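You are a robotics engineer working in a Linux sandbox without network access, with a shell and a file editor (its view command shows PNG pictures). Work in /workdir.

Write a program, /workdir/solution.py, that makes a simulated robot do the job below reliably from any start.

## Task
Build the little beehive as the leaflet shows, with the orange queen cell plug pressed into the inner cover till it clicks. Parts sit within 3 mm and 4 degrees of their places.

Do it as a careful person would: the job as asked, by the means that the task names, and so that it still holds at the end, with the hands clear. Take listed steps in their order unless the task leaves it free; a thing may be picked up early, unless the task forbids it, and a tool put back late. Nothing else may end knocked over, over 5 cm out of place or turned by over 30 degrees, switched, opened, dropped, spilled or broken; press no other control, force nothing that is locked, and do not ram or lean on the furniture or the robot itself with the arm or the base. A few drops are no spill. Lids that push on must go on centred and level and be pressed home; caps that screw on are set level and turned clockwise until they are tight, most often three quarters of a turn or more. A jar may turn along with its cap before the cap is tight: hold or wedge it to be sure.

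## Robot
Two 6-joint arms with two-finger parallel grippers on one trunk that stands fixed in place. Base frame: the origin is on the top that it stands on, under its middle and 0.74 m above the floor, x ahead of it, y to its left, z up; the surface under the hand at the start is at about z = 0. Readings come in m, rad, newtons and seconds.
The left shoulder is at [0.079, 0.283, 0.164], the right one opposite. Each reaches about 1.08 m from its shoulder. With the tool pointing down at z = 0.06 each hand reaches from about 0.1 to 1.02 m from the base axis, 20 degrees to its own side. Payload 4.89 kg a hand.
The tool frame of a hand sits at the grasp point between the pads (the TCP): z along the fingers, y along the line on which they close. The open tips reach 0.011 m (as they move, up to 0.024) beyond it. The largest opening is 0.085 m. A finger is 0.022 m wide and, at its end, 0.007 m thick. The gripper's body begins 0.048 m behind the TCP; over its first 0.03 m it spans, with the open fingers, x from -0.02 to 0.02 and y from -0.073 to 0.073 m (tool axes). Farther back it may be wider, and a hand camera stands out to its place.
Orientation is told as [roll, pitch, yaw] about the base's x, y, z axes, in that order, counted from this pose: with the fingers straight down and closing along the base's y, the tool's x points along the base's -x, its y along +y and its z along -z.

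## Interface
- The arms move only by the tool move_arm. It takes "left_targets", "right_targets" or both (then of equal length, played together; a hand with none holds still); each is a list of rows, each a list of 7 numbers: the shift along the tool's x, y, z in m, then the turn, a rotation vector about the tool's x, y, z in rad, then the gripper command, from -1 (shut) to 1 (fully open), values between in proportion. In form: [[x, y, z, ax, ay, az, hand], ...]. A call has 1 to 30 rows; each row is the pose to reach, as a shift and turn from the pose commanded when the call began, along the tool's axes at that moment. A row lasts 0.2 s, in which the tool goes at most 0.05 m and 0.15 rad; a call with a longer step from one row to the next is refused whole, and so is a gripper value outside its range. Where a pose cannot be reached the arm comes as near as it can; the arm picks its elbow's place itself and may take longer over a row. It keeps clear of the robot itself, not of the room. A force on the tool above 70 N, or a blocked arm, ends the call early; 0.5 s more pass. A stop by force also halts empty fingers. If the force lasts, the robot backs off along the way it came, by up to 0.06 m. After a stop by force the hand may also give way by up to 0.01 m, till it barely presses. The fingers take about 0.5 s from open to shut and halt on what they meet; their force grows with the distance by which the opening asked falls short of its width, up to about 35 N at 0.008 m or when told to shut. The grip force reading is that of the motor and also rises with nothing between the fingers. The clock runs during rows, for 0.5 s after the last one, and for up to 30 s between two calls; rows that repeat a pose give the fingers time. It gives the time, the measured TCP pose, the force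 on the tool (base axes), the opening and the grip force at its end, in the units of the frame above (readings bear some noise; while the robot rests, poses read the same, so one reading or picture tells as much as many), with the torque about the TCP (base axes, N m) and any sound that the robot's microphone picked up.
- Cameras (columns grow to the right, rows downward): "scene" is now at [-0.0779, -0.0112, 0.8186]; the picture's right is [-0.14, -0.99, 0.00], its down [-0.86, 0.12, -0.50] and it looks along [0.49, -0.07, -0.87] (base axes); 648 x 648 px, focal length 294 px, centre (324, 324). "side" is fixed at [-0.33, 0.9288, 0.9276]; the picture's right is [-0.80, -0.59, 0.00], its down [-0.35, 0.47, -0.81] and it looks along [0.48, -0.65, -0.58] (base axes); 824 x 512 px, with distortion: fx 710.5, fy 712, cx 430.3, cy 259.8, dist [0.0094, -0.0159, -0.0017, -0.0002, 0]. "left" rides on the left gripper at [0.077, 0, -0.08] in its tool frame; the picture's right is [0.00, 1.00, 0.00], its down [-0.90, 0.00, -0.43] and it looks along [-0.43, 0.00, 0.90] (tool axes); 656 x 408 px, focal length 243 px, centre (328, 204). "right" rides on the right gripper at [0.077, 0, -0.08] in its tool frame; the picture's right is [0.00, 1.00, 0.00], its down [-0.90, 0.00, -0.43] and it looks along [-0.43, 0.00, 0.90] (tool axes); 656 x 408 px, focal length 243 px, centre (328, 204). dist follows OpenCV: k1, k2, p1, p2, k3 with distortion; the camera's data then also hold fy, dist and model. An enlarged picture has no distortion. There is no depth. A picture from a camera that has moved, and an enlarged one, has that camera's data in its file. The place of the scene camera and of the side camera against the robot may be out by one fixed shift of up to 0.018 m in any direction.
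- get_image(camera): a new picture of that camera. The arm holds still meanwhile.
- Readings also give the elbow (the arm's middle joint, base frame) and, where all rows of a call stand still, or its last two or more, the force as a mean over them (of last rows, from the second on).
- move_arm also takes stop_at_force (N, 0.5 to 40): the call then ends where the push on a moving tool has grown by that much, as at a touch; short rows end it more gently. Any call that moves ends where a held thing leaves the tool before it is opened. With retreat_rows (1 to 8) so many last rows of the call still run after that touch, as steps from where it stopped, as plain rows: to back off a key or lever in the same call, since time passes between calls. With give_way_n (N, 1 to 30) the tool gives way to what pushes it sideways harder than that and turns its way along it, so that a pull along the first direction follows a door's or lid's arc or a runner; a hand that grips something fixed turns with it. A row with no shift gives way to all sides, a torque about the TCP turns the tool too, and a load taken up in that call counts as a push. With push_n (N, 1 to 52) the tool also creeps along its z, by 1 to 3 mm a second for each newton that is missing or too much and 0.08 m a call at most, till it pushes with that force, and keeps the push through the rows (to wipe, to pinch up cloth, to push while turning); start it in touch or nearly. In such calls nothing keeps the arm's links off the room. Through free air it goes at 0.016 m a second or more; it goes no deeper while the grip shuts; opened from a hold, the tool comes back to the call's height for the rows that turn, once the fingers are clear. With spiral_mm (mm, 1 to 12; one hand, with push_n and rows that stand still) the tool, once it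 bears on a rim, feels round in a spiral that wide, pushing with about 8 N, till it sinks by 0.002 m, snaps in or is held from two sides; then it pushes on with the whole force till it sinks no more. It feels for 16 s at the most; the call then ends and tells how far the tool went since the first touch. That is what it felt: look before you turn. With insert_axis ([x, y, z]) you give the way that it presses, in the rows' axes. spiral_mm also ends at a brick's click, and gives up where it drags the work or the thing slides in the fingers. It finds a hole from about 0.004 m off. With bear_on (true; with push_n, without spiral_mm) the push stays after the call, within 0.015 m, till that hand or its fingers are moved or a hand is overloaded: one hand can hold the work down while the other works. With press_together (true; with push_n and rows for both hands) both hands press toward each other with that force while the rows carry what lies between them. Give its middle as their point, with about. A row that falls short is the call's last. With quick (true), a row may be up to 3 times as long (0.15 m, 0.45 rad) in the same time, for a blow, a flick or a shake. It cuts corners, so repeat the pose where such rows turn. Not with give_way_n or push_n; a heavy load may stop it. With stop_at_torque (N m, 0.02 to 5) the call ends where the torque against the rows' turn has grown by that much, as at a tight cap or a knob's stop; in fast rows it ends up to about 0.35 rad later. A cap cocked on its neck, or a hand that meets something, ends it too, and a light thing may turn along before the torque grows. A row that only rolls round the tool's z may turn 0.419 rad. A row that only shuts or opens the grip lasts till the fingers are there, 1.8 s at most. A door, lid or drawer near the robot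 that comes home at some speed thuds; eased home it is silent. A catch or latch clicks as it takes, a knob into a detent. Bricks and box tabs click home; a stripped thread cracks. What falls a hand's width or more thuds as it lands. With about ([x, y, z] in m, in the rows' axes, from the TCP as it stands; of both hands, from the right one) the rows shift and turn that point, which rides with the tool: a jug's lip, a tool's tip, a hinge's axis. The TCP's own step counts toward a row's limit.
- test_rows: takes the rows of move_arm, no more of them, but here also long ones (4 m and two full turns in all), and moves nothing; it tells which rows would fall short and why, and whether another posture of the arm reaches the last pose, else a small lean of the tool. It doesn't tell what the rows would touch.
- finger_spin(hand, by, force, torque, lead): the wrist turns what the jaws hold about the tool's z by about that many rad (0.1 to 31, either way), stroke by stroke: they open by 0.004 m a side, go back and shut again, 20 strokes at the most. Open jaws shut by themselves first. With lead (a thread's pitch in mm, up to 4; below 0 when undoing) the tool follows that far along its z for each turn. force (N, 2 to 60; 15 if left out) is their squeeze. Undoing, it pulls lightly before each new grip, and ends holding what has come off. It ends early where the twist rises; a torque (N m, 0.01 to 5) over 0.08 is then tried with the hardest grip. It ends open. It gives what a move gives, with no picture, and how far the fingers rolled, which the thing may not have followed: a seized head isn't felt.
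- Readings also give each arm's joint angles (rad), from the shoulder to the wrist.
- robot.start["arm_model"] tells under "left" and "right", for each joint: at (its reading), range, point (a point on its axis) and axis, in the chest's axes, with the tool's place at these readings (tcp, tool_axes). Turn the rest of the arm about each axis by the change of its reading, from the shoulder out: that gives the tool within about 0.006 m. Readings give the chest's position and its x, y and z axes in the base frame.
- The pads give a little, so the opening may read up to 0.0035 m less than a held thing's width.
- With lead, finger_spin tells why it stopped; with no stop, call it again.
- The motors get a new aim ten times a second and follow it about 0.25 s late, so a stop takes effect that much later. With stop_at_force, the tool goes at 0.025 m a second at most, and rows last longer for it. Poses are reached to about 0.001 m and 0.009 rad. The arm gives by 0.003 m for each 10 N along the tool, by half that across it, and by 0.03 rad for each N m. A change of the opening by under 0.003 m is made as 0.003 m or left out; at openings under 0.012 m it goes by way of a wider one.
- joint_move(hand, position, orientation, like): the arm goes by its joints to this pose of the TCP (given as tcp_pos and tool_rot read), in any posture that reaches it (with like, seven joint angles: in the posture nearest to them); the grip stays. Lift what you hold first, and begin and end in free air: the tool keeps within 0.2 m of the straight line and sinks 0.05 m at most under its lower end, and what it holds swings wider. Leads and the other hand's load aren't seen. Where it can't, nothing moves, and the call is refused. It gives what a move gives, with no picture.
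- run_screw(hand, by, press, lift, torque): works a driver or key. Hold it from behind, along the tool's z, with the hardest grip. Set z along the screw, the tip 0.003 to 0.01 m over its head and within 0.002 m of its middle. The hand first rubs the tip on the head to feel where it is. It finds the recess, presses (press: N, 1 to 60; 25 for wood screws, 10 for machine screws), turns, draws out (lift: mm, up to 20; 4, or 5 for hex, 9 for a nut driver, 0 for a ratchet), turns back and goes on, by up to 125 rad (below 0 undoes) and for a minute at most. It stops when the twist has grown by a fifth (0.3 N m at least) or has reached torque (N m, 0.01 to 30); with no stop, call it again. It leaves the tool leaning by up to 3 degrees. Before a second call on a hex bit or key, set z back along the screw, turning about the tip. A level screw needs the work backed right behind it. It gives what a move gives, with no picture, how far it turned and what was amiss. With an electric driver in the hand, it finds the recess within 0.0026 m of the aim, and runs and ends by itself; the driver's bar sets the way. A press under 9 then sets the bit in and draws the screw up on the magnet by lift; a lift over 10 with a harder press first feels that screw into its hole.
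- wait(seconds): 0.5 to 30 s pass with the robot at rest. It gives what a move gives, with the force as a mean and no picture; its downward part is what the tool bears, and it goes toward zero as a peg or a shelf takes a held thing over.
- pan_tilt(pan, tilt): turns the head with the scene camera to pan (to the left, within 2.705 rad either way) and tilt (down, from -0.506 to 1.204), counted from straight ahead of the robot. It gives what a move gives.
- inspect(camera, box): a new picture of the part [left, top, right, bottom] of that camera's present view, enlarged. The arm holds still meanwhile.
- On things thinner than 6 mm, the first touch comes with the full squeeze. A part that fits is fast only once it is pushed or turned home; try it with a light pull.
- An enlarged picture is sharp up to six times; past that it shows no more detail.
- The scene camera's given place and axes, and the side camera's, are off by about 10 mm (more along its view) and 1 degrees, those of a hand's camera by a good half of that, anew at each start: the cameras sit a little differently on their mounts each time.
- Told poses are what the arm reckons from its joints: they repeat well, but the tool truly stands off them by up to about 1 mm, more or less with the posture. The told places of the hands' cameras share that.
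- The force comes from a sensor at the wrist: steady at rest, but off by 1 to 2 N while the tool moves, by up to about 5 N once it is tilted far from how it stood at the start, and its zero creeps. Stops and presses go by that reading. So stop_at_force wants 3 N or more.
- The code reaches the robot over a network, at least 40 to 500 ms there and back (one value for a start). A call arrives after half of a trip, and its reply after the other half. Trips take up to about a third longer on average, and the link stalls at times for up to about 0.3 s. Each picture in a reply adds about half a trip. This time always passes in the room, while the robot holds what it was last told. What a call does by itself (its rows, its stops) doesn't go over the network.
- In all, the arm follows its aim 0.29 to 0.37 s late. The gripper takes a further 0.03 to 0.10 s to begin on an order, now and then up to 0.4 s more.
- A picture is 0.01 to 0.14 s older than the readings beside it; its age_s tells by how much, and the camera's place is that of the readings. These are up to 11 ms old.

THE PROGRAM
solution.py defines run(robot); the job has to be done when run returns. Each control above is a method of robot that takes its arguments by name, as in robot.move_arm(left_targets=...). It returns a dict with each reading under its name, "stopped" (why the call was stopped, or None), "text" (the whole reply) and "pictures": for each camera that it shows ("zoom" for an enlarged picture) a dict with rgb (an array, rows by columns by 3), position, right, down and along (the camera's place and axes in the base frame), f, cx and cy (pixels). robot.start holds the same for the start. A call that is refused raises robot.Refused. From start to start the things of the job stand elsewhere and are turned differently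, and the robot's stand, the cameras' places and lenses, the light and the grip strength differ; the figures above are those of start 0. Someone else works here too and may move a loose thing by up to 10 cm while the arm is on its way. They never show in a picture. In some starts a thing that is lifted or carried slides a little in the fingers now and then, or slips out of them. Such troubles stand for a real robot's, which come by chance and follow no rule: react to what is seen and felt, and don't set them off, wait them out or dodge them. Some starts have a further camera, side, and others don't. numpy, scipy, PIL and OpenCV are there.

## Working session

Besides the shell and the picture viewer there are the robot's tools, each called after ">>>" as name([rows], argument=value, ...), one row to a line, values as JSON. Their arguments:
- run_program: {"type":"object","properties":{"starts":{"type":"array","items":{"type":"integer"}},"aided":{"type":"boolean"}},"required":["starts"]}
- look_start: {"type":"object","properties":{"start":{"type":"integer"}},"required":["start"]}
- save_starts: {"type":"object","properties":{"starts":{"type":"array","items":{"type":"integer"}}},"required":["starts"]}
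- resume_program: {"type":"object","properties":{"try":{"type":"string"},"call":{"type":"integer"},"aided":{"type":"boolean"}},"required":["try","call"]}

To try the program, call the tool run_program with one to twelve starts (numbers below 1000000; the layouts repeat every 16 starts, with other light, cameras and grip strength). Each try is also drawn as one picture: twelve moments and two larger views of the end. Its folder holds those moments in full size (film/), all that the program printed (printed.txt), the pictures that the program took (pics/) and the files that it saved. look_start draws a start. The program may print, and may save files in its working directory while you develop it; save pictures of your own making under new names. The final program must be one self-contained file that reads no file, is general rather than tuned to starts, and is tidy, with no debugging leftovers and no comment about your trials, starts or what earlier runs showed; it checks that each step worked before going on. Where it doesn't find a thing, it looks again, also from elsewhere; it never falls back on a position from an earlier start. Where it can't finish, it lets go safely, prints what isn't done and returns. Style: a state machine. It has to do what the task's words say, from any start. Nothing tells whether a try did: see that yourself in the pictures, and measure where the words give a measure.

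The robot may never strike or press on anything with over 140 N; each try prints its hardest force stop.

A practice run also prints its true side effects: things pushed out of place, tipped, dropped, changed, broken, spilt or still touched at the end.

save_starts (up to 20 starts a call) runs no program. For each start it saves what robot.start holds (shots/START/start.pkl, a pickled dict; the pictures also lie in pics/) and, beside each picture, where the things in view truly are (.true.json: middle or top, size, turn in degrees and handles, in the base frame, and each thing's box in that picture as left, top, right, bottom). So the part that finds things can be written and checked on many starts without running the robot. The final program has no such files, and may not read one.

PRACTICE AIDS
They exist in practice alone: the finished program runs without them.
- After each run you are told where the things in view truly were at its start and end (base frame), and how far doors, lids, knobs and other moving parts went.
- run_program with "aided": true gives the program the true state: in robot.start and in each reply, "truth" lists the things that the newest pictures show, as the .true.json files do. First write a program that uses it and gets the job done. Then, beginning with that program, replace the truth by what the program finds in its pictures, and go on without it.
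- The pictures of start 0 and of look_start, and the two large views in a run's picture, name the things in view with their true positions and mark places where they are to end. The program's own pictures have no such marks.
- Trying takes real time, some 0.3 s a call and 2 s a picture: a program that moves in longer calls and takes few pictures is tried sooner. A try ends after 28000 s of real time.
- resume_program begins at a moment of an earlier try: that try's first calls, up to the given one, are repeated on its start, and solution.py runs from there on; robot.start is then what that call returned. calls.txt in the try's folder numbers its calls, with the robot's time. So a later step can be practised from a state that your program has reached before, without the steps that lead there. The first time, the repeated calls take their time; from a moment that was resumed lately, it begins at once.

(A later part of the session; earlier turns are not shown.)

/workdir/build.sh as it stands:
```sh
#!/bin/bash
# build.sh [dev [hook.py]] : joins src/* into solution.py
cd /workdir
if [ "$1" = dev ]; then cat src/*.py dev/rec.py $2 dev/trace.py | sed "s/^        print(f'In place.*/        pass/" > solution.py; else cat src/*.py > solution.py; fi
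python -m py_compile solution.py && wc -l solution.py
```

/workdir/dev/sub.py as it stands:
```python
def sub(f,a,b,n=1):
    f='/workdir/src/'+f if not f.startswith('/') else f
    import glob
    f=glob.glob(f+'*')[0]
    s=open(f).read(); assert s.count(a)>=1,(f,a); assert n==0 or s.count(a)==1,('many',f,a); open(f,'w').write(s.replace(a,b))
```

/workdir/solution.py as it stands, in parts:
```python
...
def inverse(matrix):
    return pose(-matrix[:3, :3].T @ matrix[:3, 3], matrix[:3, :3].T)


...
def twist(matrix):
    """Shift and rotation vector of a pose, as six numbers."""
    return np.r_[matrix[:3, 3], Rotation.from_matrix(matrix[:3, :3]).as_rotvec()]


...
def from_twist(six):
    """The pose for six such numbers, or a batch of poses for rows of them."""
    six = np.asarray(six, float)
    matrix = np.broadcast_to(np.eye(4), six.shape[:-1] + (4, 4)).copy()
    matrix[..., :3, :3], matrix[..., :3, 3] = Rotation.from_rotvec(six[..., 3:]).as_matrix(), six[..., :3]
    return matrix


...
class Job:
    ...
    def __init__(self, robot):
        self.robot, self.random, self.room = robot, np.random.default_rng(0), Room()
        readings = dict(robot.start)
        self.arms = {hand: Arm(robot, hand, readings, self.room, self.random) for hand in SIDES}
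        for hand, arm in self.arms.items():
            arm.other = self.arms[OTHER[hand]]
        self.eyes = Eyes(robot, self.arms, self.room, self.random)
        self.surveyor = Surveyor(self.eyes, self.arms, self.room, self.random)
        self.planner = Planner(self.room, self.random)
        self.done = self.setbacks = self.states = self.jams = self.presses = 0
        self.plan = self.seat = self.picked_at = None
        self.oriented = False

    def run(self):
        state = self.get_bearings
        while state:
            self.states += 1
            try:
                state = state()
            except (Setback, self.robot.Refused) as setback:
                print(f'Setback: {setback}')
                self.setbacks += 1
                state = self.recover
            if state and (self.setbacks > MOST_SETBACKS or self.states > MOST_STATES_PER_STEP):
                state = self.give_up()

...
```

```bash
cd /workdir; cat src/40_views* src/45_search*
```

```text
# ---------------------------------------------------------------- pictures, and fitting shapes to their edges

# Colours as measured against the table's: weight, then middle and spread of brightness, warmth and greenness.
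SWATCHES = (
    (TABLE, 2.9, (0.04, -0.03, -0.01), (0.15, 0.05, 0.03)),
    (TABLE, 2.1, (-0.16, 0.04, 0.01), (0.23, 0.07, 0.03)),
    (PINE, 0.8, (0.54, -0.13, 0.11), (0.14, 0.06, 0.03)),
    (PINE, 0.8, (0.43, -0.04, 0.12), (0.14, 0.05, 0.03)),
    (PINE, 0.8, (0.27, 0.07, 0.12), (0.14, 0.05, 0.03)),
    (PINE, 0.6, (-0.21, 0.18, 0.13), (0.29, 0.14, 0.05)),
    (WHITE, 0.6, (0.55, -0.4, -0.01), (0.15, 0.05, 0.03)),
    (WHITE, 0.6, (0.32, -0.32, 0.0), (0.15, 0.06, 0.03)),
    (WHITE, 0.5, (-0.04, -0.16, 0.04), (0.35, 0.14, 0.05)),
    (YELLOW, 0.7, (0.03, 0.42, 0.49), (0.52, 0.18, 0.15)),
    (YELLOW, 0.6, (-0.24, 1.02, 0.94), (0.18, 0.12, 0.1)),
    (YELLOW, 0.8, (-0.26, 0.78, 0.72), (0.29, 0.11, 0.09)),
    (BLUE, 0.6, (-0.17, -1.07, 0.01), (0.29, 0.1, 0.04)),
    (BLUE, 0.4, (-0.45, -0.89, -0.07), (0.42, 0.26, 0.06)),
    (GREEN, 0.5, (0.08, -0.51, 0.66), (0.32, 0.15, 0.24)),
    (GREEN, 0.5, (-0.47, -0.5, 1.03), (0.21, 0.13, 0.09)),
    (RED, 1.0, (-0.13, 0.34, -0.62), (0.26, 0.09, 0.06)),
    (ORANGE, 0.2, (0.08, 0.65, 0.07), (0.14, 0.12, 0.08)),
    (ORANGE, 0.3, (-0.02, 0.47, -0.05), (0.34, 0.15, 0.08)),
    (ORANGE, 0.3, (-0.28, 0.92, 0.11), (0.28, 0.13, 0.1)),
    (ORANGE, 0.2, (-0.36, 1.23, 0.32), (0.23, 0.15, 0.11)),
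    (OTHER_COLOUR, 1.0, (-0.5, -0.2, 0.0), (1.0, 0.6, 0.5)),
    (OTHER_COLOUR, 0.6, (-0.8, 0.1, -0.1), (0.5, 0.18, 0.1)),
)
COLOUR_AXES = np.array([[1 / 3, 1 / 3, 1 / 3], [1, 0, -1], [-1, 2, -1]], np.float32)


class Camera:
    """What is learnt about a camera during the job: how it sits on its mount, and its colour cast."""

    def __init__(self, name, first_picture):
        self.name, self.first_picture = name, first_picture
        self.fix = np.eye(4)
        self.doubt = np.repeat((0.012, 0.02) if name == 'scene' else (0.006, 0.01), 3)
        self.table_samples, self.table_colour = np.zeros((0, 3), np.float32), None


def told_pose(picture):
    return pose(picture['position'], Rotation.from_matrix(np.c_[picture['right'], picture['down'], picture['along']]).as_matrix())


class View:
    """One picture, where it is told to be taken from, and the balls of the robot's body that may be in its way."""

    def __init__(self, camera, picture, told, body):
        self.camera, self.rgb, self.told = camera, picture['rgb'], told
        self.focal, self.centre = picture['f'], np.array([picture['cx'], picture['cy']]) - 0.5
        self.size = np.array(self.rgb.shape[1::-1])
        self.body = body[np.linalg.norm(body[:, :3] - told[:3, 3], axis=1) > body[:, 3] + 0.015]

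    def tones(self):
        return cv2.GaussianBlur(np.log(self.rgb.astype(np.float32) + 25), (0, 0), 0.8)

    @property
    def where(self):
        return self.told @ self.camera.fix

    def project(self, points):
        """The pixels of points, and the points in the camera's frame."""
        local = apply(inverse(self.where), points)
        return local[..., :2] / np.maximum(local[..., 2:], 1e-3) * self.focal + self.centre, local

    def rays(self, pixels):
        local = np.c_[(pixels - self.centre) / self.focal, np.ones(len(pixels))]
        return unit(local @ self.where[:3, :3].T)

    def _shades(self):
        small = cv2.resize(cv2.GaussianBlur(self.rgb, (0, 0), 0.7), None, fx=0.5, fy=0.5, interpolation=cv2.INTER_AREA)
        return np.log(small.astype(np.float32) + 8) @ COLOUR_AXES.T

    def colours(self):
        """At half size: for each colour, how much a pixel speaks for it (up to 1) or against it."""
        shades = self._shades() - self.camera.table_colour
        chances = np.zeros((OTHER_COLOUR + 1,) + shades.shape[:2], np.float32)
        for colour, weight, middle, spread in SWATCHES:
            squares = (((shades - np.float32(middle)) / np.float32(spread)) ** 2).sum(axis=2)
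            chances[colour] += np.float32(weight / np.prod(spread)) * (1 + squares / 12) ** -7.5
        chances /= chances.sum(axis=0)
        verdicts = 1.2 * chances - 0.2 - 0.6 * chances[TABLE]
        verdicts[OTHER_COLOUR] = 0
        return verdicts.astype(np.float16)

    def learn_colour_cast(self):
        """Takes the commonest colour at the table's height, in this view and earlier ones, for the table's."""
        spots = np.array(list(itertools.product(np.arange(0.05, 0.75, 0.015), np.arange(-0.6, 0.6, 0.015), [0])))
        pixels = (self.project(spots[self.shows(spots)])[0] / 2).astype(int)
        samples = self.camera.table_samples = np.vstack([self.camera.table_samples, self._shades()[pixels[:, 1], pixels[:, 0]]])
        misses = np.abs((samples - np.median(samples, axis=0)) * (0.2, 1, 2)).sum(axis=1)
        self.camera.table_colour = np.median(samples[misses < np.percentile(misses, 60)], axis=0)

    def clear_of_body(self):
        """At half size: 1 where the robot is not in the picture, else 0."""
        columns, rows = np.meshgrid(*(np.arange(3.5, length, 8) for length in self.size))
        clear = ~meets_balls(self.where[:3, 3], self.rays(np.c_[columns.ravel(), rows.ravel()]), np.inf, self.body)
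        return cv2.resize(clear.reshape(rows.shape).astype(np.float32), self.colours.shape[:0:-1])

    def shows(self, points):
        """Which points lie in the picture and not behind the robot."""
        pixels, local = self.project(points)
        seen = (local[:, 2] > 0.02) & ((pixels > 3) & (pixels < self.size - 4)).all(axis=1)
        eye = self.where[:3, 3]
        seen[seen] = ~meets_balls(eye, unit(points[seen] - eye), np.linalg.norm(local[seen], axis=1), self.body)
        return seen

    def in_sight(self, shape, where, points, others):
        """Which of a shape's points lie in the picture with nothing before them."""
        eye, placed = self.where[:3, 3], apply(where, points)
        seen = self.shows(placed)
        seen[seen] = ~shape.hides(apply(inverse(where), eye), points[seen], -0.1 * MM)
        for other in others:
            back = inverse(other.where)
            seen[seen] = ~other.shape.hides(apply(back, eye), apply(back, placed[seen]), 0.3 * MM)
        return seen


class Edges:
    """The edges of a placed shape that a view should show, and the picture's own edges beside them."""

    def __init__(self, view, shape, where, others, reach, most=600):
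        facing = np.einsum('ijk,ik->ij', shape.edge_normals,
                           apply(inverse(where), view.where[:3, 3]) - shape.edge_points) > 0
        chosen = np.flatnonzero(np.where(shape.edge_sharp, facing.any(axis=1), facing[:, 0] != facing[:, 1]))
        share = max(1, len(chosen) / most)
        chosen = chosen[:most][view.in_sight(shape, where, shape.edge_points[chosen[:most]], others)]
        self.view, self.points, self.lengths = view, shape.edge_points[chosen], share * shape.edge_lengths[chosen]
        self.outline = facing[chosen, 0] != facing[chosen, 1]
        self.pixels, local = view.project(apply(where, self.points))
        ahead = unit(view.project(apply(where, self.points + 1e-4 * shape.edge_tangents[chosen]))[0] - self.pixels)
        self.across = ahead[:, ::-1] * (-1, 1)
        self.pixel_size = (np.median(local[:, 2]) if len(chosen) else 1.0) / view.focal
        self.reach = int(np.clip(reach / self.pixel_size, 3, 60))
        self.offsets, self.strengths = self._peaks(ahead)

    def _peaks(self, ahead):
        steps = np.arange(-self.reach - 2, self.reach + 3)
        profile = np.zeros((len(ahead), len(steps), 3), np.float32)
        for aside in (-2, 0, 2) if len(ahead) else ():
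            spots = (self.pixels + aside * ahead)[:, None] + self.across[:, None] * steps[:, None]
            profile += cv2.remap(self.view.tones, spots.astype(np.float32), None, cv2.INTER_LINEAR,
                                 borderMode=cv2.BORDER_REPLICATE) / 3
        slope = np.linalg.norm(profile[:, 2:] - profile[:, :-2], axis=2)
        before, here, after = slope[:, :-2], slope[:, 1:-1], slope[:, 2:]
        offsets = steps[2:-2] + 0.5 * (before - after) / np.minimum(before - 2 * here + after, -1e-6)
        return offsets, np.where((here > before) & (here >= after), np.clip((here - 0.03) / 0.12, 0, 1), 0)

    def pull(self, where, width):
        """For each point: how far its best edge lies (px), how much that counts, and its place for the camera."""
        pixels, local = self.view.project(apply(where, self.points))
        misses = self.offsets - np.einsum('ij,ij->i', pixels - self.pixels, self.across)[:, None]
        weights = self.strengths / (1 + (misses / width) ** 2) ** 2
        best = np.arange(len(pixels)), weights.argmax(axis=1)
        return misses[best], weights[best], local


def adjust(sightings, reaches, others=(), cameras=()):
    """Moves things, and the given cameras, till the things' edges lie on those in the views.

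    A sighting is (thing, views, pivot, spread): the thing may stray from its present pose by
    about the six spreads along and about the axes of the pivot, a pose in the thing's frame.
    """
    things = [thing for thing, _, _, _ in sightings]
    priors = [thing.where for thing in things]
    count = 6 * (len(things) + len(cameras))
    stiffness = 1 / np.concatenate([spread for *_, spread in sightings] + [camera.doubt for camera in cameras]) ** 2
    for reach in reaches:
        found = [(k, Edges(view, thing.shape, thing.where, [t for t in (*things, *others) if t is not thing], reach))
                 for k, (thing, views, _, _) in enumerate(sightings) for view in views]
        for narrowing in (0.7, 0.55, 0.4, 0.3):
            strayed = [twist(inverse(prior @ pivot) @ thing.where @ pivot)
                       for prior, (thing, _, pivot, _) in zip(priors, sightings)]
            strayed = np.concatenate(strayed + [twist(camera.fix) for camera in cameras])
            normal, right = np.diag(stiffness), -stiffness * strayed
            for k, edges in found:
                thing, _, pivot, _ = sightings[k]
                misses, weights, local = edges.pull(thing.where, max(0.8, narrowing * edges.reach))
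                slopes = np.c_[edges.across, -np.einsum('ij,ij->i', edges.across, local[:, :2] / local[:, 2:])]
                slopes *= edges.view.focal / local[:, 2:]
                pushes = slopes @ edges.view.where[:3, :3].T @ (thing.where @ pivot)[:3, :3]
                rows = np.zeros((len(local), count))
                rows[:, 6 * k:6 * k + 6] = np.c_[pushes, np.cross(apply(inverse(pivot), edges.points), pushes)]
                if edges.view.camera in cameras:
                    column = 6 * (len(things) + cameras.index(edges.view.camera))
                    rows[:, column:column + 6] = -np.c_[slopes, np.cross(local, slopes)]
                weights = weights / (1 + (1.5 * MM / edges.pixel_size) ** 2) / max(1, len(local) / 200)
                normal += rows.T @ (rows * weights[:, None])
                right += rows.T @ (weights * misses)
            steps = np.linalg.solve(normal, right).reshape(-1, 6)
            for (thing, _, pivot, _), step in zip(sightings, steps):
                thing.where = thing.where @ pivot @ from_twist(step) @ inverse(pivot)
            for camera, step in zip(cameras, steps[len(things):]):
                camera.fix = camera.fix @ from_twist(step)


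# ---------------------------------------------------------------- searching pictures for things

EDGE_WORTH = 0.01
LEVEL = np.array([1, 1, 1e-3, 1e-3, 1e-3, 1])


class Clues:
    """What a view says about a shape, less what other things account for; scores many poses at once."""

    def __init__(self, view, shape, others):
        self.view, self.shape = view, shape
        self.palette, self.face_layers = np.unique(shape.face_colours, return_inverse=True)
        self.verdicts = view.colours[self.palette].astype(np.float32)
        clear = view.clear_of_body()
        self.free = clear.copy()
        for other in others:
            for piece in other.shape.pieces:
                pixels, local = view.project(apply(other.where, piece.corners))
                if local[:, 2].min() > 0.02:
                    outline = cv2.convexHull(np.int32(pixels / 2 + 0.25))
                    cv2.fillConvexPoly(self.free, outline, 0)
                    for colour, layer in zip(self.palette, self.verdicts):
                        if colour == piece.colour or other.kind == 'leaflet':
                            cv2.fillConvexPoly(layer, outline, -0.1)
        self.verdicts *= clear
        self.table = next(((other.middle[1], 0.62) for other in others if other.kind == 'floor'), (0, 0.85))
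        self.maps = None

    def marks(self, colour):
        """The pixels that show a colour, and about how much surface they stand for."""
        layer = cv2.blur(self.verdicts[list(self.palette).index(colour)], (2, 2))
        rays = self.view.rays(2.0 * np.argwhere(layer > 0.4)[:, ::-1] + 0.5)
        eye = self.view.where[:3, 3]
        spots = eye + rays * (eye[2] - 0.05) / np.maximum(-rays[:, 2:], 1e-3)
        on_table = (np.abs(spots[:, :2] - (0.4, self.table[0])) < (0.44, self.table[1])).all(axis=1)
        return rays[on_table], (((spots[on_table] - eye) @ self.view.where[:3, 2] * 2 / self.view.focal) ** 2)

    def coarsen(self, grain, distance):
        """Prepares maps whose pixels cover the grain at that distance, with a border that says nothing."""
        size = np.round(self.view.size * min(0.7, distance / (self.view.focal * grain))).astype(int)
        tones = cv2.resize(self.view.tones, size, interpolation=cv2.INTER_AREA)
        dx, dy = cv2.Sobel(tones, -1, 1, 0, scale=1 / 8), cv2.Sobel(tones, -1, 0, 1, scale=1 / 8)
        straight, slant = (dx * dx - dy * dy).sum(axis=2), 2 * (dx * dy).sum(axis=2)
        free = 0.4 + 0.6 * cv2.resize(self.free, size, interpolation=cv2.INTER_AREA)
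        strength = free / (np.hypot(straight, slant) + 0.08 ** 2)
        layers = [cv2.resize(layer, size, interpolation=cv2.INTER_AREA) for layer in self.verdicts]
        layers += [straight * strength, slant * strength]
        self.maps = np.pad([cv2.GaussianBlur(layer, (0, 0), 0.8) for layer in layers], ((0, 0), (1, 1), (1, 1)))

    def _cells(self, local):
        rows, columns = self.maps.shape[1:]
        scale = (np.array([columns, rows]) - 2) / self.view.size
        nearness = 1 / np.maximum(local[:, 2], 0.01)
        u, v = (np.clip(local[:, k] * nearness * float(self.view.focal * scale[k])
                        + float((self.view.centre[k] + 0.5) * scale[k] + 1), 0, limit - 1).astype(np.int32)
                for k, limit in enumerate((columns, rows)))
        return v * columns + u

    def scores(self, poses, faces=300, edges=200):
        shape, maps = self.shape, self.maps.reshape(len(self.maps), -1)
        local = np.float32(inverse(self.view.where) @ poses)
        axes, origins = local[:, :3, :3], local[:, :3, 3:]
        eyes = -(axes * origins).sum(axis=1)

        def facing(points, normals):
            return eyes @ np.float32(normals.T) - np.float32((points * normals).sum(axis=1))

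        points = shape.face_points[:faces]
        verdicts = maps[self.face_layers[:faces], self._cells(axes @ np.float32(points.T) + origins)]
        total = (np.maximum(facing(points, shape.face_normals[:faces]), 0) * verdicts).mean(axis=1)
        total *= shape.face_area * len(shape.face_points) / np.linalg.norm(eyes - shape.middle, axis=1)

        points, normals = shape.edge_points[:edges], shape.edge_normals[:edges]
        first, second = facing(points, normals[:, 0]) > 0, facing(points, normals[:, 1]) > 0
        shown = (first != second) | (first & shape.edge_sharp[:edges])
        places, tangents = axes @ np.float32(points.T) + origins, axes @ np.float32(shape.edge_tangents[:edges].T)
        x = places[:, 1] * tangents[:, 2] - places[:, 2] * tangents[:, 1]
        y = places[:, 2] * tangents[:, 0] - places[:, 0] * tangents[:, 2]
        cells = self._cells(places)
        match = (maps[-2, cells] * (x * x - y * y) + maps[-1, cells] * 2 * x * y) / (x * x + y * y + 1e-12)
        worth = min(EDGE_WORTH, shape.radius / 6) * len(shape.edge_points) / len(points)
        return total + worth * (shown * match) @ shape.edge_lengths[:edges]


def stances(kind, count, random, fallen):
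    """Random poses over the origin in which a thing may stand, or lie if it has fallen."""
    shape = SHAPES[kind]
    yaws = turns(2, random.uniform(0, 2 * math.pi, count))
    if not fallen and kind != 'plug':
        return shift(z=MARKS[kind][1] * MM) @ yaws
    if kind == 'plug':
        sides = np.array([turn(x=-75 * DEG)] * 3 + [turn(x=math.pi)] * fallen)
    else:
        sides = from_twist(np.c_[np.zeros((24, 3)), Rotation.create_group('O').as_rotvec()])
    leans = random.normal(size=(count, 2)) * random.choice((0.0, 0.15, 0.5), (count, 1)) * fallen
    poses = yaws @ from_twist(np.c_[np.zeros((count, 3)), leans, np.zeros(count)]) @ random.choice(sides, count)
    poses[:, 2, 3] = -(poses[:, 2, :3] @ shape.corners.T).min(axis=1)
    poses[:, 2, 3] += fallen * random.choice((0, 0, 0.01, 0.025, 0.05, 0.14), count)
    return poses


def guesses(kind, clues, count, random, fallen):
    """Poses that put some point of the thing's telling colour on a pixel of that colour."""
    shape, colour = SHAPES[kind], MARKS[kind][0]
    found = []
    for clue in clues:
        rays, areas = clue.marks(colour)
        if len(rays):
            rays, eye = random.choice(rays, count, p=areas / areas.sum()), clue.view.where[:3, 3]
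            poses = stances(kind, count, random, fallen)
            points = random.choice(shape.face_points[shape.face_colours == colour], count)
            points = np.einsum('ijk,ik->ij', poses[:, :3, :3], points) + poses[:, :3, 3]
            poses[:, :3, 3] += eye + rays * (points[:, 2:] - eye[2]) / rays[:, 2:] - points
            found.append(poses)
    return np.concatenate(found) if found else np.zeros((0, 4, 4))


def climb(clues, poses, pivot, spread, random, climbers=40, keep=3):
    """Lets the best of some poses climb to better scores; gives the best few that differ."""
    shape, count = clues[0].shape, 16
    best = None
    for grain, strides in ((1, (1, 0.7, 0.5)), (0.5, (0.4, 0.3, 0.2)), (0.25, (0.15, 0.1, 0.06))):
        for clue in clues:
            places = poses[:, :3, :3] @ shape.middle + poses[:, :3, 3]
            distance = np.median(np.linalg.norm(places - clue.view.where[:3, 3], axis=1))
            clue.coarsen(grain * min(0.005, shape.radius / 8), distance)
        if best is None:
            best = np.concatenate([sum(clue.scores(part, 100, 60) for clue in clues)
                                   for part in np.array_split(poses, 1 + len(poses) // 2000)])
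        poses = poses[np.argsort(-best)[:climbers]]
        for stride in strides:
            steps = random.normal(size=(len(poses) * count, 6)) * spread * stride * (random.random((len(poses) * count, 6)) < 0.6)
            steps[::count] = 0
            tries = np.repeat(poses, count, axis=0) @ pivot @ from_twist(steps) @ inverse(pivot)
            sunk = np.maximum(0, -0.003 - tries[:, 2, 3] - (tries[:, 2, :3] @ shape.corners.T).min(axis=1))
            scores = (sum(clue.scores(tries) for clue in clues) - sunk * shape.radius * len(clues)).reshape(-1, count)
            poses, best = tries.reshape(-1, count, 4, 4)[np.arange(len(poses)), scores.argmax(axis=1)], scores.max(axis=1)
        climbers, count = math.ceil(climbers / 2), count + 8
    chosen = []
    for candidate in poses[np.argsort(-best)]:
        if all(mismatch(shape, candidate, other) > 0.005 for other in chosen):
            chosen.append(candidate)
    return chosen[:keep]


def mismatch(shape, first, second):
    """How far the corners of a shape's bounding box in one pose lie from the nearest ones in another."""
    gaps = apply(first, shape.box.corners)[:, None] - apply(second, shape.box.corners)
    return np.linalg.norm(gaps, axis=2).min(axis=1).max()


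class Agreement:
    """How well views bear out a thing's pose: shares of its edges and of its colours, and how much of it they show."""

    def __init__(self, thing, views, others):
        shape, sums = thing.shape, np.zeros(4)
        for view in views:
            edges = Edges(view, shape, thing.where, others, 0.003)
            matched = edges.pull(thing.where, max(2, 0.002 / edges.pixel_size))[1]
            eye = apply(inverse(thing.where), view.where[:3, 3])
            facing = np.einsum('ij,ij->i', shape.face_normals, unit(eye - shape.face_points))[:2000]
            chosen = np.flatnonzero((facing > 0) & (shape.face_colours[:2000] != OTHER_COLOUR))
            chosen = chosen[view.in_sight(shape, thing.where, shape.face_points[chosen], others)]
            cells = (view.project(apply(thing.where, shape.face_points[chosen]))[0] / 2 + 0.25).astype(int)
            areas = facing[chosen] * shape.face_area * len(shape.face_points) / len(facing)
            lengths = edges.lengths * np.where(edges.outline, 1, 0.5)
            sums += (lengths @ matched, lengths.sum(),
                     areas @ view.colours[shape.face_colours[chosen], cells[:, 1], cells[:, 0]], areas.sum())
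        self.edges, self.colours = sums[0] / max(sums[1], 1e-9), sums[2] / max(sums[3], 1e-9)
        self.shown = sums[1] / (5 * shape.radius)
        self.score = sums[2] + 2 * min(EDGE_WORTH, shape.radius / 6) * (sums[0] - 0.3 * sums[1])


def best_fit(thing, poses, views, others, pivot, spread):
    """Fits a thing to the views' edges from each of some poses; gives the fit that agrees best, and its agreement."""
    fits = [thing.at(where) for where in poses]
    for fit in fits:
        adjust([(fit, views, pivot, spread)], (0.005, 0.003, 0.002), others)
    return max(((fit, Agreement(fit, views, others)) for fit in fits), key=lambda pair: pair[1].score)


def freedom(kind, reach):
    """The pivot and the spreads with which a loose thing may stray by about the reach."""
    shape = SHAPES[kind]
    spread = np.repeat((reach, min(0.5, reach / shape.radius)), 3)
    return shift(*shape.middle), spread * (LEVEL if kind in ALWAYS_LEVEL else (1, 1, 0.6, 0.7, 0.7, 1))


def free_slots(kind, others):
    """Poses in the empty rack slots next to those in which other things stand."""
    slots = [other.where @ shift(*side * SLOT_PITCH[rack]) for rack, kinds in RACKS.items() if kind in kinds
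             for other in others if other.kind in kinds and other.where[2, 2] > 0.95 for side in (-1, 1)]
    return [slot for slot in slots if all(np.linalg.norm(slot[:3, 3] - other.where[:3, 3]) > 0.02 for other in others)]


def find(kind, views, others, random, fallen=False):
    """Searches all of the table for a thing of some kind that is not among the others."""
    clues = [Clues(view, SHAPES[kind], others) for view in views]
    clues = sorted(clues, key=lambda clue: -clue.marks(MARKS[kind][0])[1].sum())[:5]
    poses = guesses(kind, clues, (12000 if fallen else 4000) // len(clues), random, fallen)
    if not len(poses):
        return None, None
    pivot, spread = freedom(kind, min(0.02, SHAPES[kind].radius / 4))
    poses = climb(clues, poses, pivot, spread, random, climbers=100 if fallen else 40)
    if kind in ('frame', 'feeder', 'vent board', 'entrance board'):
        poses.append(poses[0] @ pivot @ turn(x=math.pi) @ inverse(pivot))
    return best_fit(Thing(kind, None), poses + free_slots(kind, others), [clue.view for clue in clues], others, pivot, spread)


def refind(thing, views, others, pivot, spread, random):
    """Searches round a thing's last pose, within about twice the spreads."""
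    steps = random.normal(size=(1200, 6)) * spread * random.random((1200, 1)) * 1.5
    poses = thing.where @ pivot @ from_twist(steps) @ inverse(pivot)
    poses = climb([Clues(view, thing.shape, others) for view in views], poses, pivot, spread / 2, random, 12, 2)
    return best_fit(thing, [thing.where] + poses, views, others, pivot, spread)


def seen_alone(thing, view, random):
    """The pose that a thing seems to have in one view of a camera that may sit a little askew."""
    along = unit(thing.shape.middle - apply(inverse(thing.where), view.where[:3, 3]))
    pivot = pose(thing.shape.middle, Rotation.align_vectors([along], [UP])[0].as_matrix())
    return refind(thing, [view], [], pivot, np.array([0.012, 0.012, 0.015, 0.02, 0.02, 0.03]), random)


def calibrate(camera, views, hive, spread, random):
    """Finds how a camera sits on its mount from its views of the hive, which may stray by the spread."""
    sightings = [(view, *seen_alone(hive, view, random)) for view in views]
    sightings = [(view, apply(inverse(view.where) @ seen.where, hive.shape.box.corners))
                 for view, seen, agreement in sightings if agreement.edges > 0.4]

    def misses(unknowns):
        corners = apply(hive.where @ from_twist(unknowns[6:]), hive.shape.box.corners)
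        gaps = [apply(view.told @ from_twist(unknowns[:6]), local) - corners for view, local in sightings]
        return np.r_[np.ravel(gaps) / 0.002, unknowns / np.r_[camera.doubt, spread] / 2]

    best = least_squares(misses, np.r_[twist(camera.fix), np.zeros(6)], loss='cauchy', x_scale=0.01).x
    views = [view for (view, _), gaps in zip(sightings, misses(best)[:-12].reshape(-1, 24)) if np.abs(gaps).mean() < 1]
    camera.fix, hive.where = from_twist(best[:6]), hive.where @ from_twist(best[6:])
    adjust([(hive, views, np.eye(4), spread)], (0.003, 0.002, 0.002), cameras=[camera])
    return len(views)
```

```bash
cd /workdir; cat tmp/hook_drop.py; echo -----; cat dev/rec.py; echo -----; cat dev/trace.py; echo -----; cat dev/sub.py; echo -----; cat dev/why.py; ls runs | tail -15; ls runs/015_start146 2>/dev/null | head -20
```

```text
def dev_hook(job):
    """dev only: lets some parts fall on purpose, to practise picking them up again"""
    rng=np.random.default_rng(int(abs(job.robot.start['left_tcp_pos'][0]*1e4)+abs(job.robot.start['right_tcp_pos'][1]*1e7)))
    todo={int(k):(('lift',int(rng.integers(6,11))) if rng.random()<0.25 else ('carry',int(rng.integers(2,10)))) for k in rng.choice(DROPS,COUNT,replace=False)}
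    phase=[None]
    for n in('lift','carry','align','offer','recover'):
        def g(s,f=getattr(Job,n),n=n):
            phase[0]=n
            try: return f(s)
            finally: phase[0]=None
        setattr(Job,n,g)
    send=Arm._send
    def send2(s,rows,**guard):
        if s.load and job.done in todo and (todo[job.done][0]==phase[0] or phase[0]=='carry') and len(rows)>2:
            k=min(todo.pop(job.done)[1],len(rows)); rows=[[*map(float,r),-1] for r in rows[:k]]
            wide=min(1,(s.grip.width+0.004)/(WIDEST/2)-1)
            rows+=[rows[-1][:6]+[wide]]*4
            s.robot.move_arm(**{s.hand+'_targets':rows})
            rows=np.zeros((2,6))
        return send(s,rows,**guard)
    Arm._send=send2
DROPS,COUNT=[0,3,4,5,6,7,8,9,10],3
-----
import pickle, time
class Rec:
    """dev only: logs every call and reply"""
    def __init__(s,robot):
        s._r=robot; s.start=robot.start; s.Refused=robot.Refused; s.log=[('start',{},s._slim(robot.start))]
    def _slim(s,r):
        d={k:v for k,v in r.items() if k!='pictures'}
        d['pictures']={n:{k:(v if k!='rgb' else cv2.imencode('.png',v)[1].tobytes()) for k,v in c.items()} for n,c in r.get('pictures',{}).items()}
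        return d
    def __getattr__(s,n):
        f=getattr(s._r,n)
        def g(**kw):
            try: r=f(**kw)
            except s.Refused as e:
                s.log.append((n,kw,{'refused':str(e)})); raise
            s.log.append((n,kw,s._slim(r))); return r
        return g
    def save(s): pickle.dump(s.log,open('log.pkl','wb'))
-----


# ---- dev only: record everything
import pickle, time, traceback
def run(robot):
    R=Rec(robot); EV=[]; VS={}; TR=[]; job=None
    def now(): return len(R.log)-1
    def snap(): return dict(things=[(t.kind,t.where.copy()) for t in job.room.things],done=job.done,fix={c.name:c.fix.copy() for c in job.eyes.cameras},cast={c.name:c.table_colour for c in job.eyes.cameras})
    take=Eyes.take
    def take2(s,*a,**k):
        v=take(s,*a,**k); v.idx=now(); VS[v.idx]=(v.camera.name,v.told,v.body.astype(np.float32)); return v
    Eyes.take=take2
    def event(name,describe):
        f=getattr(Surveyor,name)
        def g(s,*a):
            e=dict(name=name,at=now(),before=snap(),**describe(s,*a)); EV.append(e); t0=time.process_time()
            try: return f(s,*a)
            except Setback: e['failed']=True; raise
            finally: e['after']=snap(); e['cpu']=time.process_time()-t0
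        setattr(Surveyor,name,g)
    event('measure',lambda s,t,v,p,sp,seat=None:dict(k=s.room.things.index(t),views=[x.idx for x in v],pivot=p,spread=sp,seat=seat))
    event('locate_hive',lambda s,v:dict(views=[x.idx for x in v]))
    event('_take_stock',lambda s,w,v:dict(views=[x.idx for x in v],wanted=w))
    def state(name):
        f=getattr(Job,name)
        def g(s):
            t0=time.process_time(); i=now(); x=''
            try: return f(s)
            except Exception as e: x='!! '+str(e)[:150]; raise
            finally:
                p=s.plan
                if name in('choose','take_over') and p and p.grip and p.cost: x+=f' {p.thing.kind} {p.arm.hand} cost {p.cost:.1f} flaw {p.grip.flaw:.1f} w {p.grip.width*1e3:.0f}'
                TR.append((name,s.done,i+1,now(),round(time.process_time()-t0,1),x))
        setattr(Job,name,g)
    for n in 'get_bearings choose reach grasp lift carry offer take_over align lower release press check recover finish give_up'.split():
        if hasattr(Job,n): state(n)
    try:
        job=Job(R)
        if 'dev_hook' in globals(): dev_hook(job)
        job.run()
    except Exception: print(traceback.format_exc()[-900:])
    finally:
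        R.save(); pickle.dump(dict(EV=EV,VS=VS,TR=TR),open('events.pkl','wb'))
        print('calls',now(),'cpu %.0f'%time.process_time())
-----
def sub(f,a,b,n=1):
    f='/workdir/src/'+f if not f.startswith('/') else f
    import glob
    f=glob.glob(f+'*')[0]
    s=open(f).read(); assert s.count(a)>=1,(f,a); assert n==0 or s.count(a)==1,('many',f,a); open(f,'w').write(s.replace(a,b))
-----
# why.py layout step : slack of each grip
import sys
exec(open('/workdir/dev/fake.py').read().split("if __name__")[0])
class Stop(Exception): pass
def state_at(n,k):
    got={}
    def edit(job,rng):
        pick=job.planner.pick
        def p(things,arms,seats,pref):
            if job.done==k: got['job']=job; raise Stop
            return pick(things,arms,seats,pref)
        job.planner.pick=p
    try: fake_run(n,edit)
    except Stop: pass
    return got['job']
def parts(job,arm,tools,opening,skip=()):
    R=job.room; j=joints_for(arm.hand,tools)
    if not np.isfinite(j).all(): return 'noik'
    base,upper,fore,wrist,flange,gripper=solid_balls(arm.hand,j,opening)
    d=dict(upper=R.gaps(upper,skip).min()-.002,fore=R.gaps(np.concatenate([fore,wrist,flange],1),skip).min()-.008,hand=R.gaps(gripper,skip).min(),table=(gripper[...,2]-gripper[...,3]).min(),
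       reach=wrist_reach(j).min()-.06,selfb=gap_between(np.concatenate([flange,gripper],1),base).min()-.002,selfu=gap_between(np.concatenate([flange,gripper],1),upper).min()-.002,
       mast=gap_between(np.concatenate([upper,fore,wrist,flange,gripper],1),MAST).min()-.008,wall=R._wall_gap(np.concatenate([fore,wrist,flange,gripper],1)).min())
    s=' '.join(f'{k}{v*1e3:.0f}' for k,v in d.items() if v<0.002)
    if SIDES[arm.hand]*tools[0][1,3]<0 and not job.planner._can_make_way(arm.other,whole_arm(arm.hand,j[[0,-1]],opening)): s+=' noway'
    return s+' el%.2f'%j[:,2].max()
if __name__=='__main__':
    job=state_at(int(sys.argv[1]),int(sys.argv[2])); most=float(sys.argv[3])
    for t in job.room.things:
        if t.kind!=job.step.kind: continue
        if t.kind=='plug': t.where=squared_up(t.where)
        print(t.kind,t.middle,yaw_of(t.where)/DEG,t.where[:3,2])
        for arm in job.arms.values():
            for g in GRIPS[t.kind]:
                tool=t.where@g.tool
                if g.flaw>most or tool[2,2]>-0.3: continue
                a=parts(job,arm,way_in(tool),g.opening)
                if a=='noik': continue
                print(arm.hand[0],'f%.1f'%g.flaw,(g.tool[:3,3]*1e3).round(),tool[:3,2],'pick',a,'| %.1f'%job.planner.picking(arm,t,g),'place %.1f'%job.planner.placing(arm,t,g,job.seats)[0])
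014_start137
014_start138
014_start139
015_start140
015_start141
015_start142
015_start143
015_start144
015_start145
015_start146
015_start147
015_start148
015_start149
015_start150
015_start151
calls.txt
events.pkl
film
film.png
log.pkl
pics
printed.txt
solution.py
```

```bash
cd /workdir; cat dev/ev.py dev/lib.py; echo ----; cat dev/fake.py; cat dev/fk.sh
```

```text
# ev.py run_dir [tr|ev] [from step]: analysis of a recorded run against the truth
exec(open('/workdir/dev/lib.py').read())
class Run:
        s.path=path; s.L=pickle.load(open(path+'/log.pkl','rb')); d=pickle.load(open(path+'/events.pkl','rb')); s.EV,s.VS,s.TR=d['EV'],d['VS'],d['TR']
        s.cams={n:Camera(n,pic(s.L[0][2]['pictures'][n])) for n in('scene','left','right')}
    def setup(s,snap):
        for n,c in s.cams.items(): c.fix=snap['fix'][n].copy(); c.table_colour=snap['cast'][n]
        things=[Thing(k,w.copy()) for k,w in snap['things']]
        for t in things:
            if t.kind=='floor': t.shape=hive_shape(STEPS[:snap['done']])
        return things
    def view(s,i):
        name,told,body=s.VS[i]; c=list(s.L[i][2]['pictures'].values())[0]
        v=View(s.cams[name],pic(c),told,body.astype(float)); v.idx=i; return v
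    def truth(s,idxs):
        T={}
        for i in idxs:
            tr=s.L[i][2].get('truth') or []
            if isinstance(tr,dict): tr=tr.get('things',tr)
            for t in tr: T[(t['name'],tuple(np.round(t['centre'],2)))]=t
        return list(T.values())
if __name__=='__main__':
    r=Run(sys.argv[1]); mode=sys.argv[2] if len(sys.argv)>2 else 'tr'; lo=int(sys.argv[3]) if len(sys.argv)>3 else 0; hi=int(sys.argv[4]) if len(sys.argv)>4 else 99
    if mode=='tr':
        line='';last=None; normal='choose choose reach grasp lift carry align lower release check'.split()
        by=collections.defaultdict(list)
        for x in r.TR: by[x[1]].append(x)
        r.TR=[x for d in by for x in by[d] if len(sys.argv)>3 or len(by[d])>12+3*(d==9) or any('!!' in y[5] or y[4]>6 for y in by[d] if y[0]!='get_bearings')]
        for n,d,a,b,cpu,x in r.TR:
            if not lo<=d<=hi: continue
            if d!=last: print(line); line=f'[{d}]'; last=d
            line+=f' {n}:{a}'+(f'({cpu}s)' if cpu>1.5 else '')+(f'<{x.strip()}>' if x else '')
        print(line)
    else:
        for j,e in enumerate(r.EV):
            if not lo<=e['before']['done']<=hi: continue
            T=r.truth(e['views']); A=r.setup(e['before' if e.get('failed') else 'after']); B=r.setup(e['before'])
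            cams=''.join(r.VS[i][0][0] for i in e['views'])
            if e['name']=='measure':
                k=e['k']; t=A[k]; V=[r.view(i) for i in e['views']]; ag=Agreement(t,V,[o for o in A if o is not t])
                print(j,e['at'],t.kind,cams,'FAILED' if e.get('failed') else '','err',against_truth(t,T),'was',np.round(against_truth(B[k],T),1) if T and against_truth(B[k],T) is not None else None,'e%.2f c%.2f s%.2f'%(ag.edges,ag.colours,ag.shown))
            elif e['name']=='locate_hive' and mode=='all':
                t=[t for t in A if t.kind=='floor'][0]; print(j,e['at'],'hive',cams,'FAILED' if e.get('failed') else '',against_truth(Thing('floor',t.where),T))
            elif e['name']=='_take_stock':
                print(j,e['at'],'stock',cams,'cpu %.1f'%e['cpu'],collections.Counter(t.kind for t in A).total())
                if mode=='all':
                    V=[r.view(i) for i in e['views']]
                    for t in A:
                        if t.kind in RACKS or t.kind=='floor': continue
                        ag=Agreement(t,V,[o for o in A if o is not t]); print('    ',t.kind,against_truth(t,T),'e%.2f c%.2f s%.2f'%(ag.edges,ag.colours,ag.shown))
# dev: load final modules + helpers to read logs
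import pickle,glob,sys,time,os
_upto=globals().get('UPTO','99')
for _f in sorted(glob.glob('/workdir/src/*.py')):
    if os.path.basename(_f)[:2]<=_upto: exec(compile(open(_f).read(),_f,'exec'))
np.set_printoptions(precision=2,suppress=True,linewidth=200)
if 'Thing' not in globals():
    class Thing:
        def __init__(s,kind,where): s.kind=kind; s.shape=SHAPES.get(kind); s.where=where
def pic(c):
    c=dict(c); c['rgb']=cv2.imdecode(np.frombuffer(c['rgb'],np.uint8),1); return c
def tool_of(r,h): return pose(r[h+'_tcp_pos'],Rotation.from_euler('xyz',r[h+'_tool_rot']).as_matrix())@FINGERS_DOWN
def body_of(r): return np.vstack([b[0] for h in SIDES for b in body_balls(h,np.delete(r[h+'_joint angles'],2),r[h+'_width'])]+[MAST])
def log_views(path,cams):
    L=pickle.load(open(path+'/log.pkl','rb')); last={}; out={}
    for i,(n,kw,r) in enumerate(L):
        if 'left_tcp_pos' in r: last=r
        if n in('get_image','inspect') and 'pictures' in r:
            out[i]=(lambda c=list(r['pictures'].values())[0],cam=kw['camera'],last=last: View(cams[cam],pic(c),body_of(last)),kw['camera'],last,r)
    return L,out
def draw(v,things,sc=1,col=(0,255,0)):
    im=cv2.resize(v.rgb,None,fx=sc,fy=sc,interpolation=cv2.INTER_CUBIC).copy()
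    for t in things:
        e=Edges(v,t.shape,t.where,[o for o in things if o is not t],0.002,2000)
        for u in (e.pixels+0.5)*sc-0.5: cv2.circle(im,(int(round(u[0]*16)),int(round(u[1]*16))),8,col,-1,cv2.LINE_AA,4)
    return im[:,:,::-1]
def mosaic(ims,n,path='/workdir/tmp/a.png',sc=1):
    H=max(i.shape[0] for i in ims);W=max(i.shape[1] for i in ims); m=np.zeros((H*((len(ims)+n-1)//n),W*n,3),np.uint8)
    for k,i in enumerate(ims): m[k//n*H:k//n*H+i.shape[0],k%n*W:k%n*W+i.shape[1]]=i
    cv2.imwrite(path,cv2.resize(m,None,fx=sc,fy=sc,interpolation=cv2.INTER_AREA))
def six(T): return twist(T)*[1e3,1e3,1e3,1/DEG,1/DEG,1/DEG]
def shot_truth(s):
    import json
    T={}
    for f in glob.glob(f'/workdir/shots/{s}/pics/*.true.json'):
        j=json.load(open(f))
        for t in (j['things'] if isinstance(j,dict) else j): T[(t['name'],tuple(t['centre']))]=t
    return list(T.values())
KINDS={'hive floor':'floor','blue side board':'side board','yellow entrance board':'entrance board','white vent board':'vent board','wax frame':'frame','fondant feeder':'feeder','inner cover':'cover','hive roof':'roof','queen cell plug':'plug','beehive leaflet':'leaflet'}
def true_things(T,maxtilt=2):
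    out=[]
    for t in T:
        k=KINDS.get(t['name'])
        if k is None: continue
        if k=='plug': continue
        if t['tilt']>maxtilt: continue
        m=SHAPES[k].middle*[0,1,1] if k!='leaflet' else np.array([0,0,.1325])
        out.append(Thing(k,shift(*t['centre'])@turn(z=t['yaw']*DEG)@shift(*-m)))
    return out
def against_truth(t,T):
    """errors (mm of middle, deg of yaw or tilt) against the nearest true thing of that kind"""
    C=[x for x in T if KINDS.get(x['name'])==t.kind]
    if not C: return None
    m=t.middle if t.kind!='leaflet' else apply(t.where,[0,0,.1325])
    if t.kind=='plug': m=apply(t.where,[0,0,.021])
    x=min(C,key=lambda x:np.linalg.norm(np.array(x['centre'])-m)); e=(m-x['centre'])/MM
    tilt=math.acos(np.clip(t.where[2,2],-1,1))/DEG; per=360 if t.kind in('floor','cover') else 90 if t.kind=='cell block' else 180
    dy=(yaw_of(t.where)/DEG-x['yaw']+per/2)%per-per/2 if x['tilt']<20 else 0
    return np.r_[e,dy,tilt-x['tilt']]
----
exec(open('/workdir/dev/lib.py').read())
class Fake:
    class Refused(Exception): pass
    def __init__(s,d):
        s.start=d; s.r={k:v for k,v in d.items() if k!='pictures'}; s.T={h:links(h,np.delete(d[h+'_joint angles'],2))[-1][0] for h in SIDES}; s.t=0; s.calls=0; s.job=None; s.worst={}; s.state=''
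        for h in SIDES: s.put(h)
    def put(s,h):
        T=s.T[h]; q=joints_for(h,T)[0]; assert np.isfinite(q).all(),('no ik',h,s.state)
        s.r[h+'_tcp_pos']=list(T[:3,3]); s.r[h+'_tool_rot']=list(Rotation.from_matrix((T@FINGERS_DOWN)[:3,:3]).as_euler('xyz')); s.r[h+'_joint angles']=list(np.insert(q,2,0))
    def wait(s,seconds): s.t+=seconds; s.calls+=1; return dict(s.r,stopped=None)
    def move_arm(s,left_targets=None,right_targets=None,stop_at_force=None):
        h='left' if left_targets else 'right'; rows=np.array(left_targets or right_targets); assert 1<=len(rows)<=30
        d=np.diff(np.vstack([np.zeros(6),rows[:,:6]]),axis=0)
        assert np.linalg.norm(d[:,:3],axis=1).max()<.05 and np.linalg.norm(d[:,3:],axis=1).max()<.15,('step',np.linalg.norm(d[:,3:],axis=1).max())
        Ts=s.T[h]@from_twist(rows[:,:6]); arm=s.job.arms[h]; stopped=None; w=(rows[-1,6]+1)*.0425
        if s.state=='lower':
            z=(Ts@arm.hold)[:,2,3]-s.job.seat[2,3]
            if z.min()<0: Ts=np.array([*Ts[z>0],s.job.seat@inverse(arm.hold)]); stopped='as much as was asked'
        if s.state=='press' and stop_at_force:
            Ts=Ts[:6]; stopped='as much as was asked'; s.job.plan.thing.where=s.job.seats[0]
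        q=joints_for(h,Ts); assert np.isfinite(q).all(),('no ik on way',s.state)
        ww=max(w,arm.grip.width if arm.load else 0)
        if w==0 and s.state=='grasp': ww=s.job.plan.grip.width
        sl=s.job.room.slack(h,q,ww,None,[arm.load,s.job.plan.thing if s.job.plan and s.state in('grasp','release','press') else None],arm.other.balls).min(0)
        s.worst[s.state]=np.minimum(s.worst.get(s.state,1),sl)
        s.T[h]=Ts[-1]; s.put(h); s.r[h+'_width']=ww; s.t+=.5+.2*len(Ts); s.calls+=1
        return dict(s.r,stopped=stopped,heard='snap' if s.state=='press' and stopped else None)
def layout(n,rng):
    T=shot_truth(n); things=true_things(T,20)
    things=[t for t in things if t.kind!='leaflet']+[t for t in true_things(T,90) if t.kind=='leaflet']
    for t in T:
        if t['name']=='queen cell plug':
            things.append(Thing('plug',shift(*t['centre'][:2],0.0075)@turn(z=(t['yaw']+90)*DEG)@turn(x=-75*DEG)@shift(z=-.021))); things[-1].where[2,3]-=things[-1].bottom
    return things
def fake_run(n,edit=None,verbose=False,seed=0,first=0):
    d=pickle.load(open(f'/workdir/shots/{n}/start.pkl','rb')); F=Fake(d); job=F.job=Job(F); rng=np.random.default_rng(seed); things=layout(n,rng); job.random.random(seed*7)
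    for t in things: t.where=shift(*rng.normal(size=2)*.001*(seed>0))@t.where@turn(z=rng.normal()*.01*(seed>0))
    S=job.surveyor; S.hive=[t for t in things if t.kind=='floor'][0]; y=S.hive.middle[1]
    for st in STEPS[:first]: things.remove([t for t in things if t.kind==st.kind][0])
    job.done=first; S.hive.shape=hive_shape(STEPS[:first])
    job.eyes.take=lambda cam,*a,**k: job.eyes.view(cam)
    def bearings():
        job.room.things=[t for t in things if t.kind in('floor','leaflet')]; job.room.level=.15
        job.room.least_pan={h:min(a.joints[0],.1)-.005 for h,a in job.arms.items()}; job.room.side_walls=(min(y-.66,-.5),max(y+.66,.5))
        for a in job.arms.values(): assert a.rest()
        vs=[]
        if not edit:
          for a in job.arms.values(): vs+=S._calibrate_hand(a,None)
        job.room.things=things; S._add_racks()
        if edit: edit(job,rng)
        return vs
    globals()['calibrate']=lambda *a:5
    S.get_bearings=bearings; S._take_stock=lambda *a:[]; S.locate_hive=lambda v:None; S.measure=lambda *a:None
    log=[]
    for name in('get_bearings','choose','reach','grasp','lift','carry','offer','take_over','align','lower','release','press','check','recover','finish'):
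        def wrapd(f=getattr(job,name),name=name):
            F.state=name; t0=time.process_time(); s0=F.t
            try: return f()
            finally:
                x=''
                if name in('choose','take_over') and job.plan and job.plan.grip and job.done<11 and job.plan.thing.kind==job.step.kind and (not log or log[-1][0]!='check'):
                    p=job.plan; x=f'{p.thing.kind[:5]}:{p.arm.hand[0]} c{p.cost:.1f} f{p.grip.flaw:.1f}'
                log.append((name,time.process_time()-t0,F.t-s0,x))
                if verbose: print(log[-1])
        setattr(job,name,wrapd)
    import io,contextlib
    out=io.StringIO()
    with contextlib.redirect_stdout(sys.stdout if verbose else out): job.run()
    cpu=collections.Counter()
    for l in log: cpu[l[0]]+=l[1]
    print(n,'done',job.done,'sim %.0f'%F.t,'calls',F.calls,'cpu',{k:round(v) for k,v in cpu.items() if v>1.5},[l for l in out.getvalue().split('\n') if 'Setback' in l][:2])
    print('   ',' | '.join(l[3] for l in log if l[3])[:400])
    print('   ',{k:(v*1e3).round().astype(int).tolist() for k,v in F.worst.items() if (v<(-.002,-.002,0,.005)).any()})
    return job,F
if __name__=='__main__':
    for n in sys.argv[1:]:
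        if n!='v': fake_run(int(n.split(':')[0]),verbose='v' in sys.argv,seed=int((n+':0').split(':')[1]))
#!/bin/bash
export OMP_NUM_THREADS=1; cd /workdir
(python dev/fake.py $1 > tmp/o1.txt 2>&1 & python dev/fake.py $2 > tmp/o2.txt 2>&1; wait); cat tmp/o1.txt tmp/o2.txt | grep -v '^    {}' | sed -E 's/[a-z]+ ?:[lr] c[01]\.[0-9] f0\.[0-9]( \| )?//g; s/cpu \{[^}]*\}//' | grep -v '^ *$' | cut -c1-330
```

```bash
cd /workdir; mkdir -p backup; cp -r src backup/src_015; python - <<'E'
exec(open('dev/sub.py').read())
sub('40',"thing.where = thing.where @ pivot @ from_twist(step) @ inverse(pivot)","thing.where = from_twist(twist(thing.where @ pivot @ from_twist(step) @ inverse(pivot)))")
sub('80',"except (Setback, self.robot.Refused) as setback:","except self.troubles as setback:",0)
sub('80',"        self.oriented = False\n","        self.oriented = False\n        self.troubles = (Setback, robot.Refused, ValueError)\n")
E
./build.sh; python -m pyflakes solution.py 2>/dev/null | head
```

```text
2116 solution.py
```

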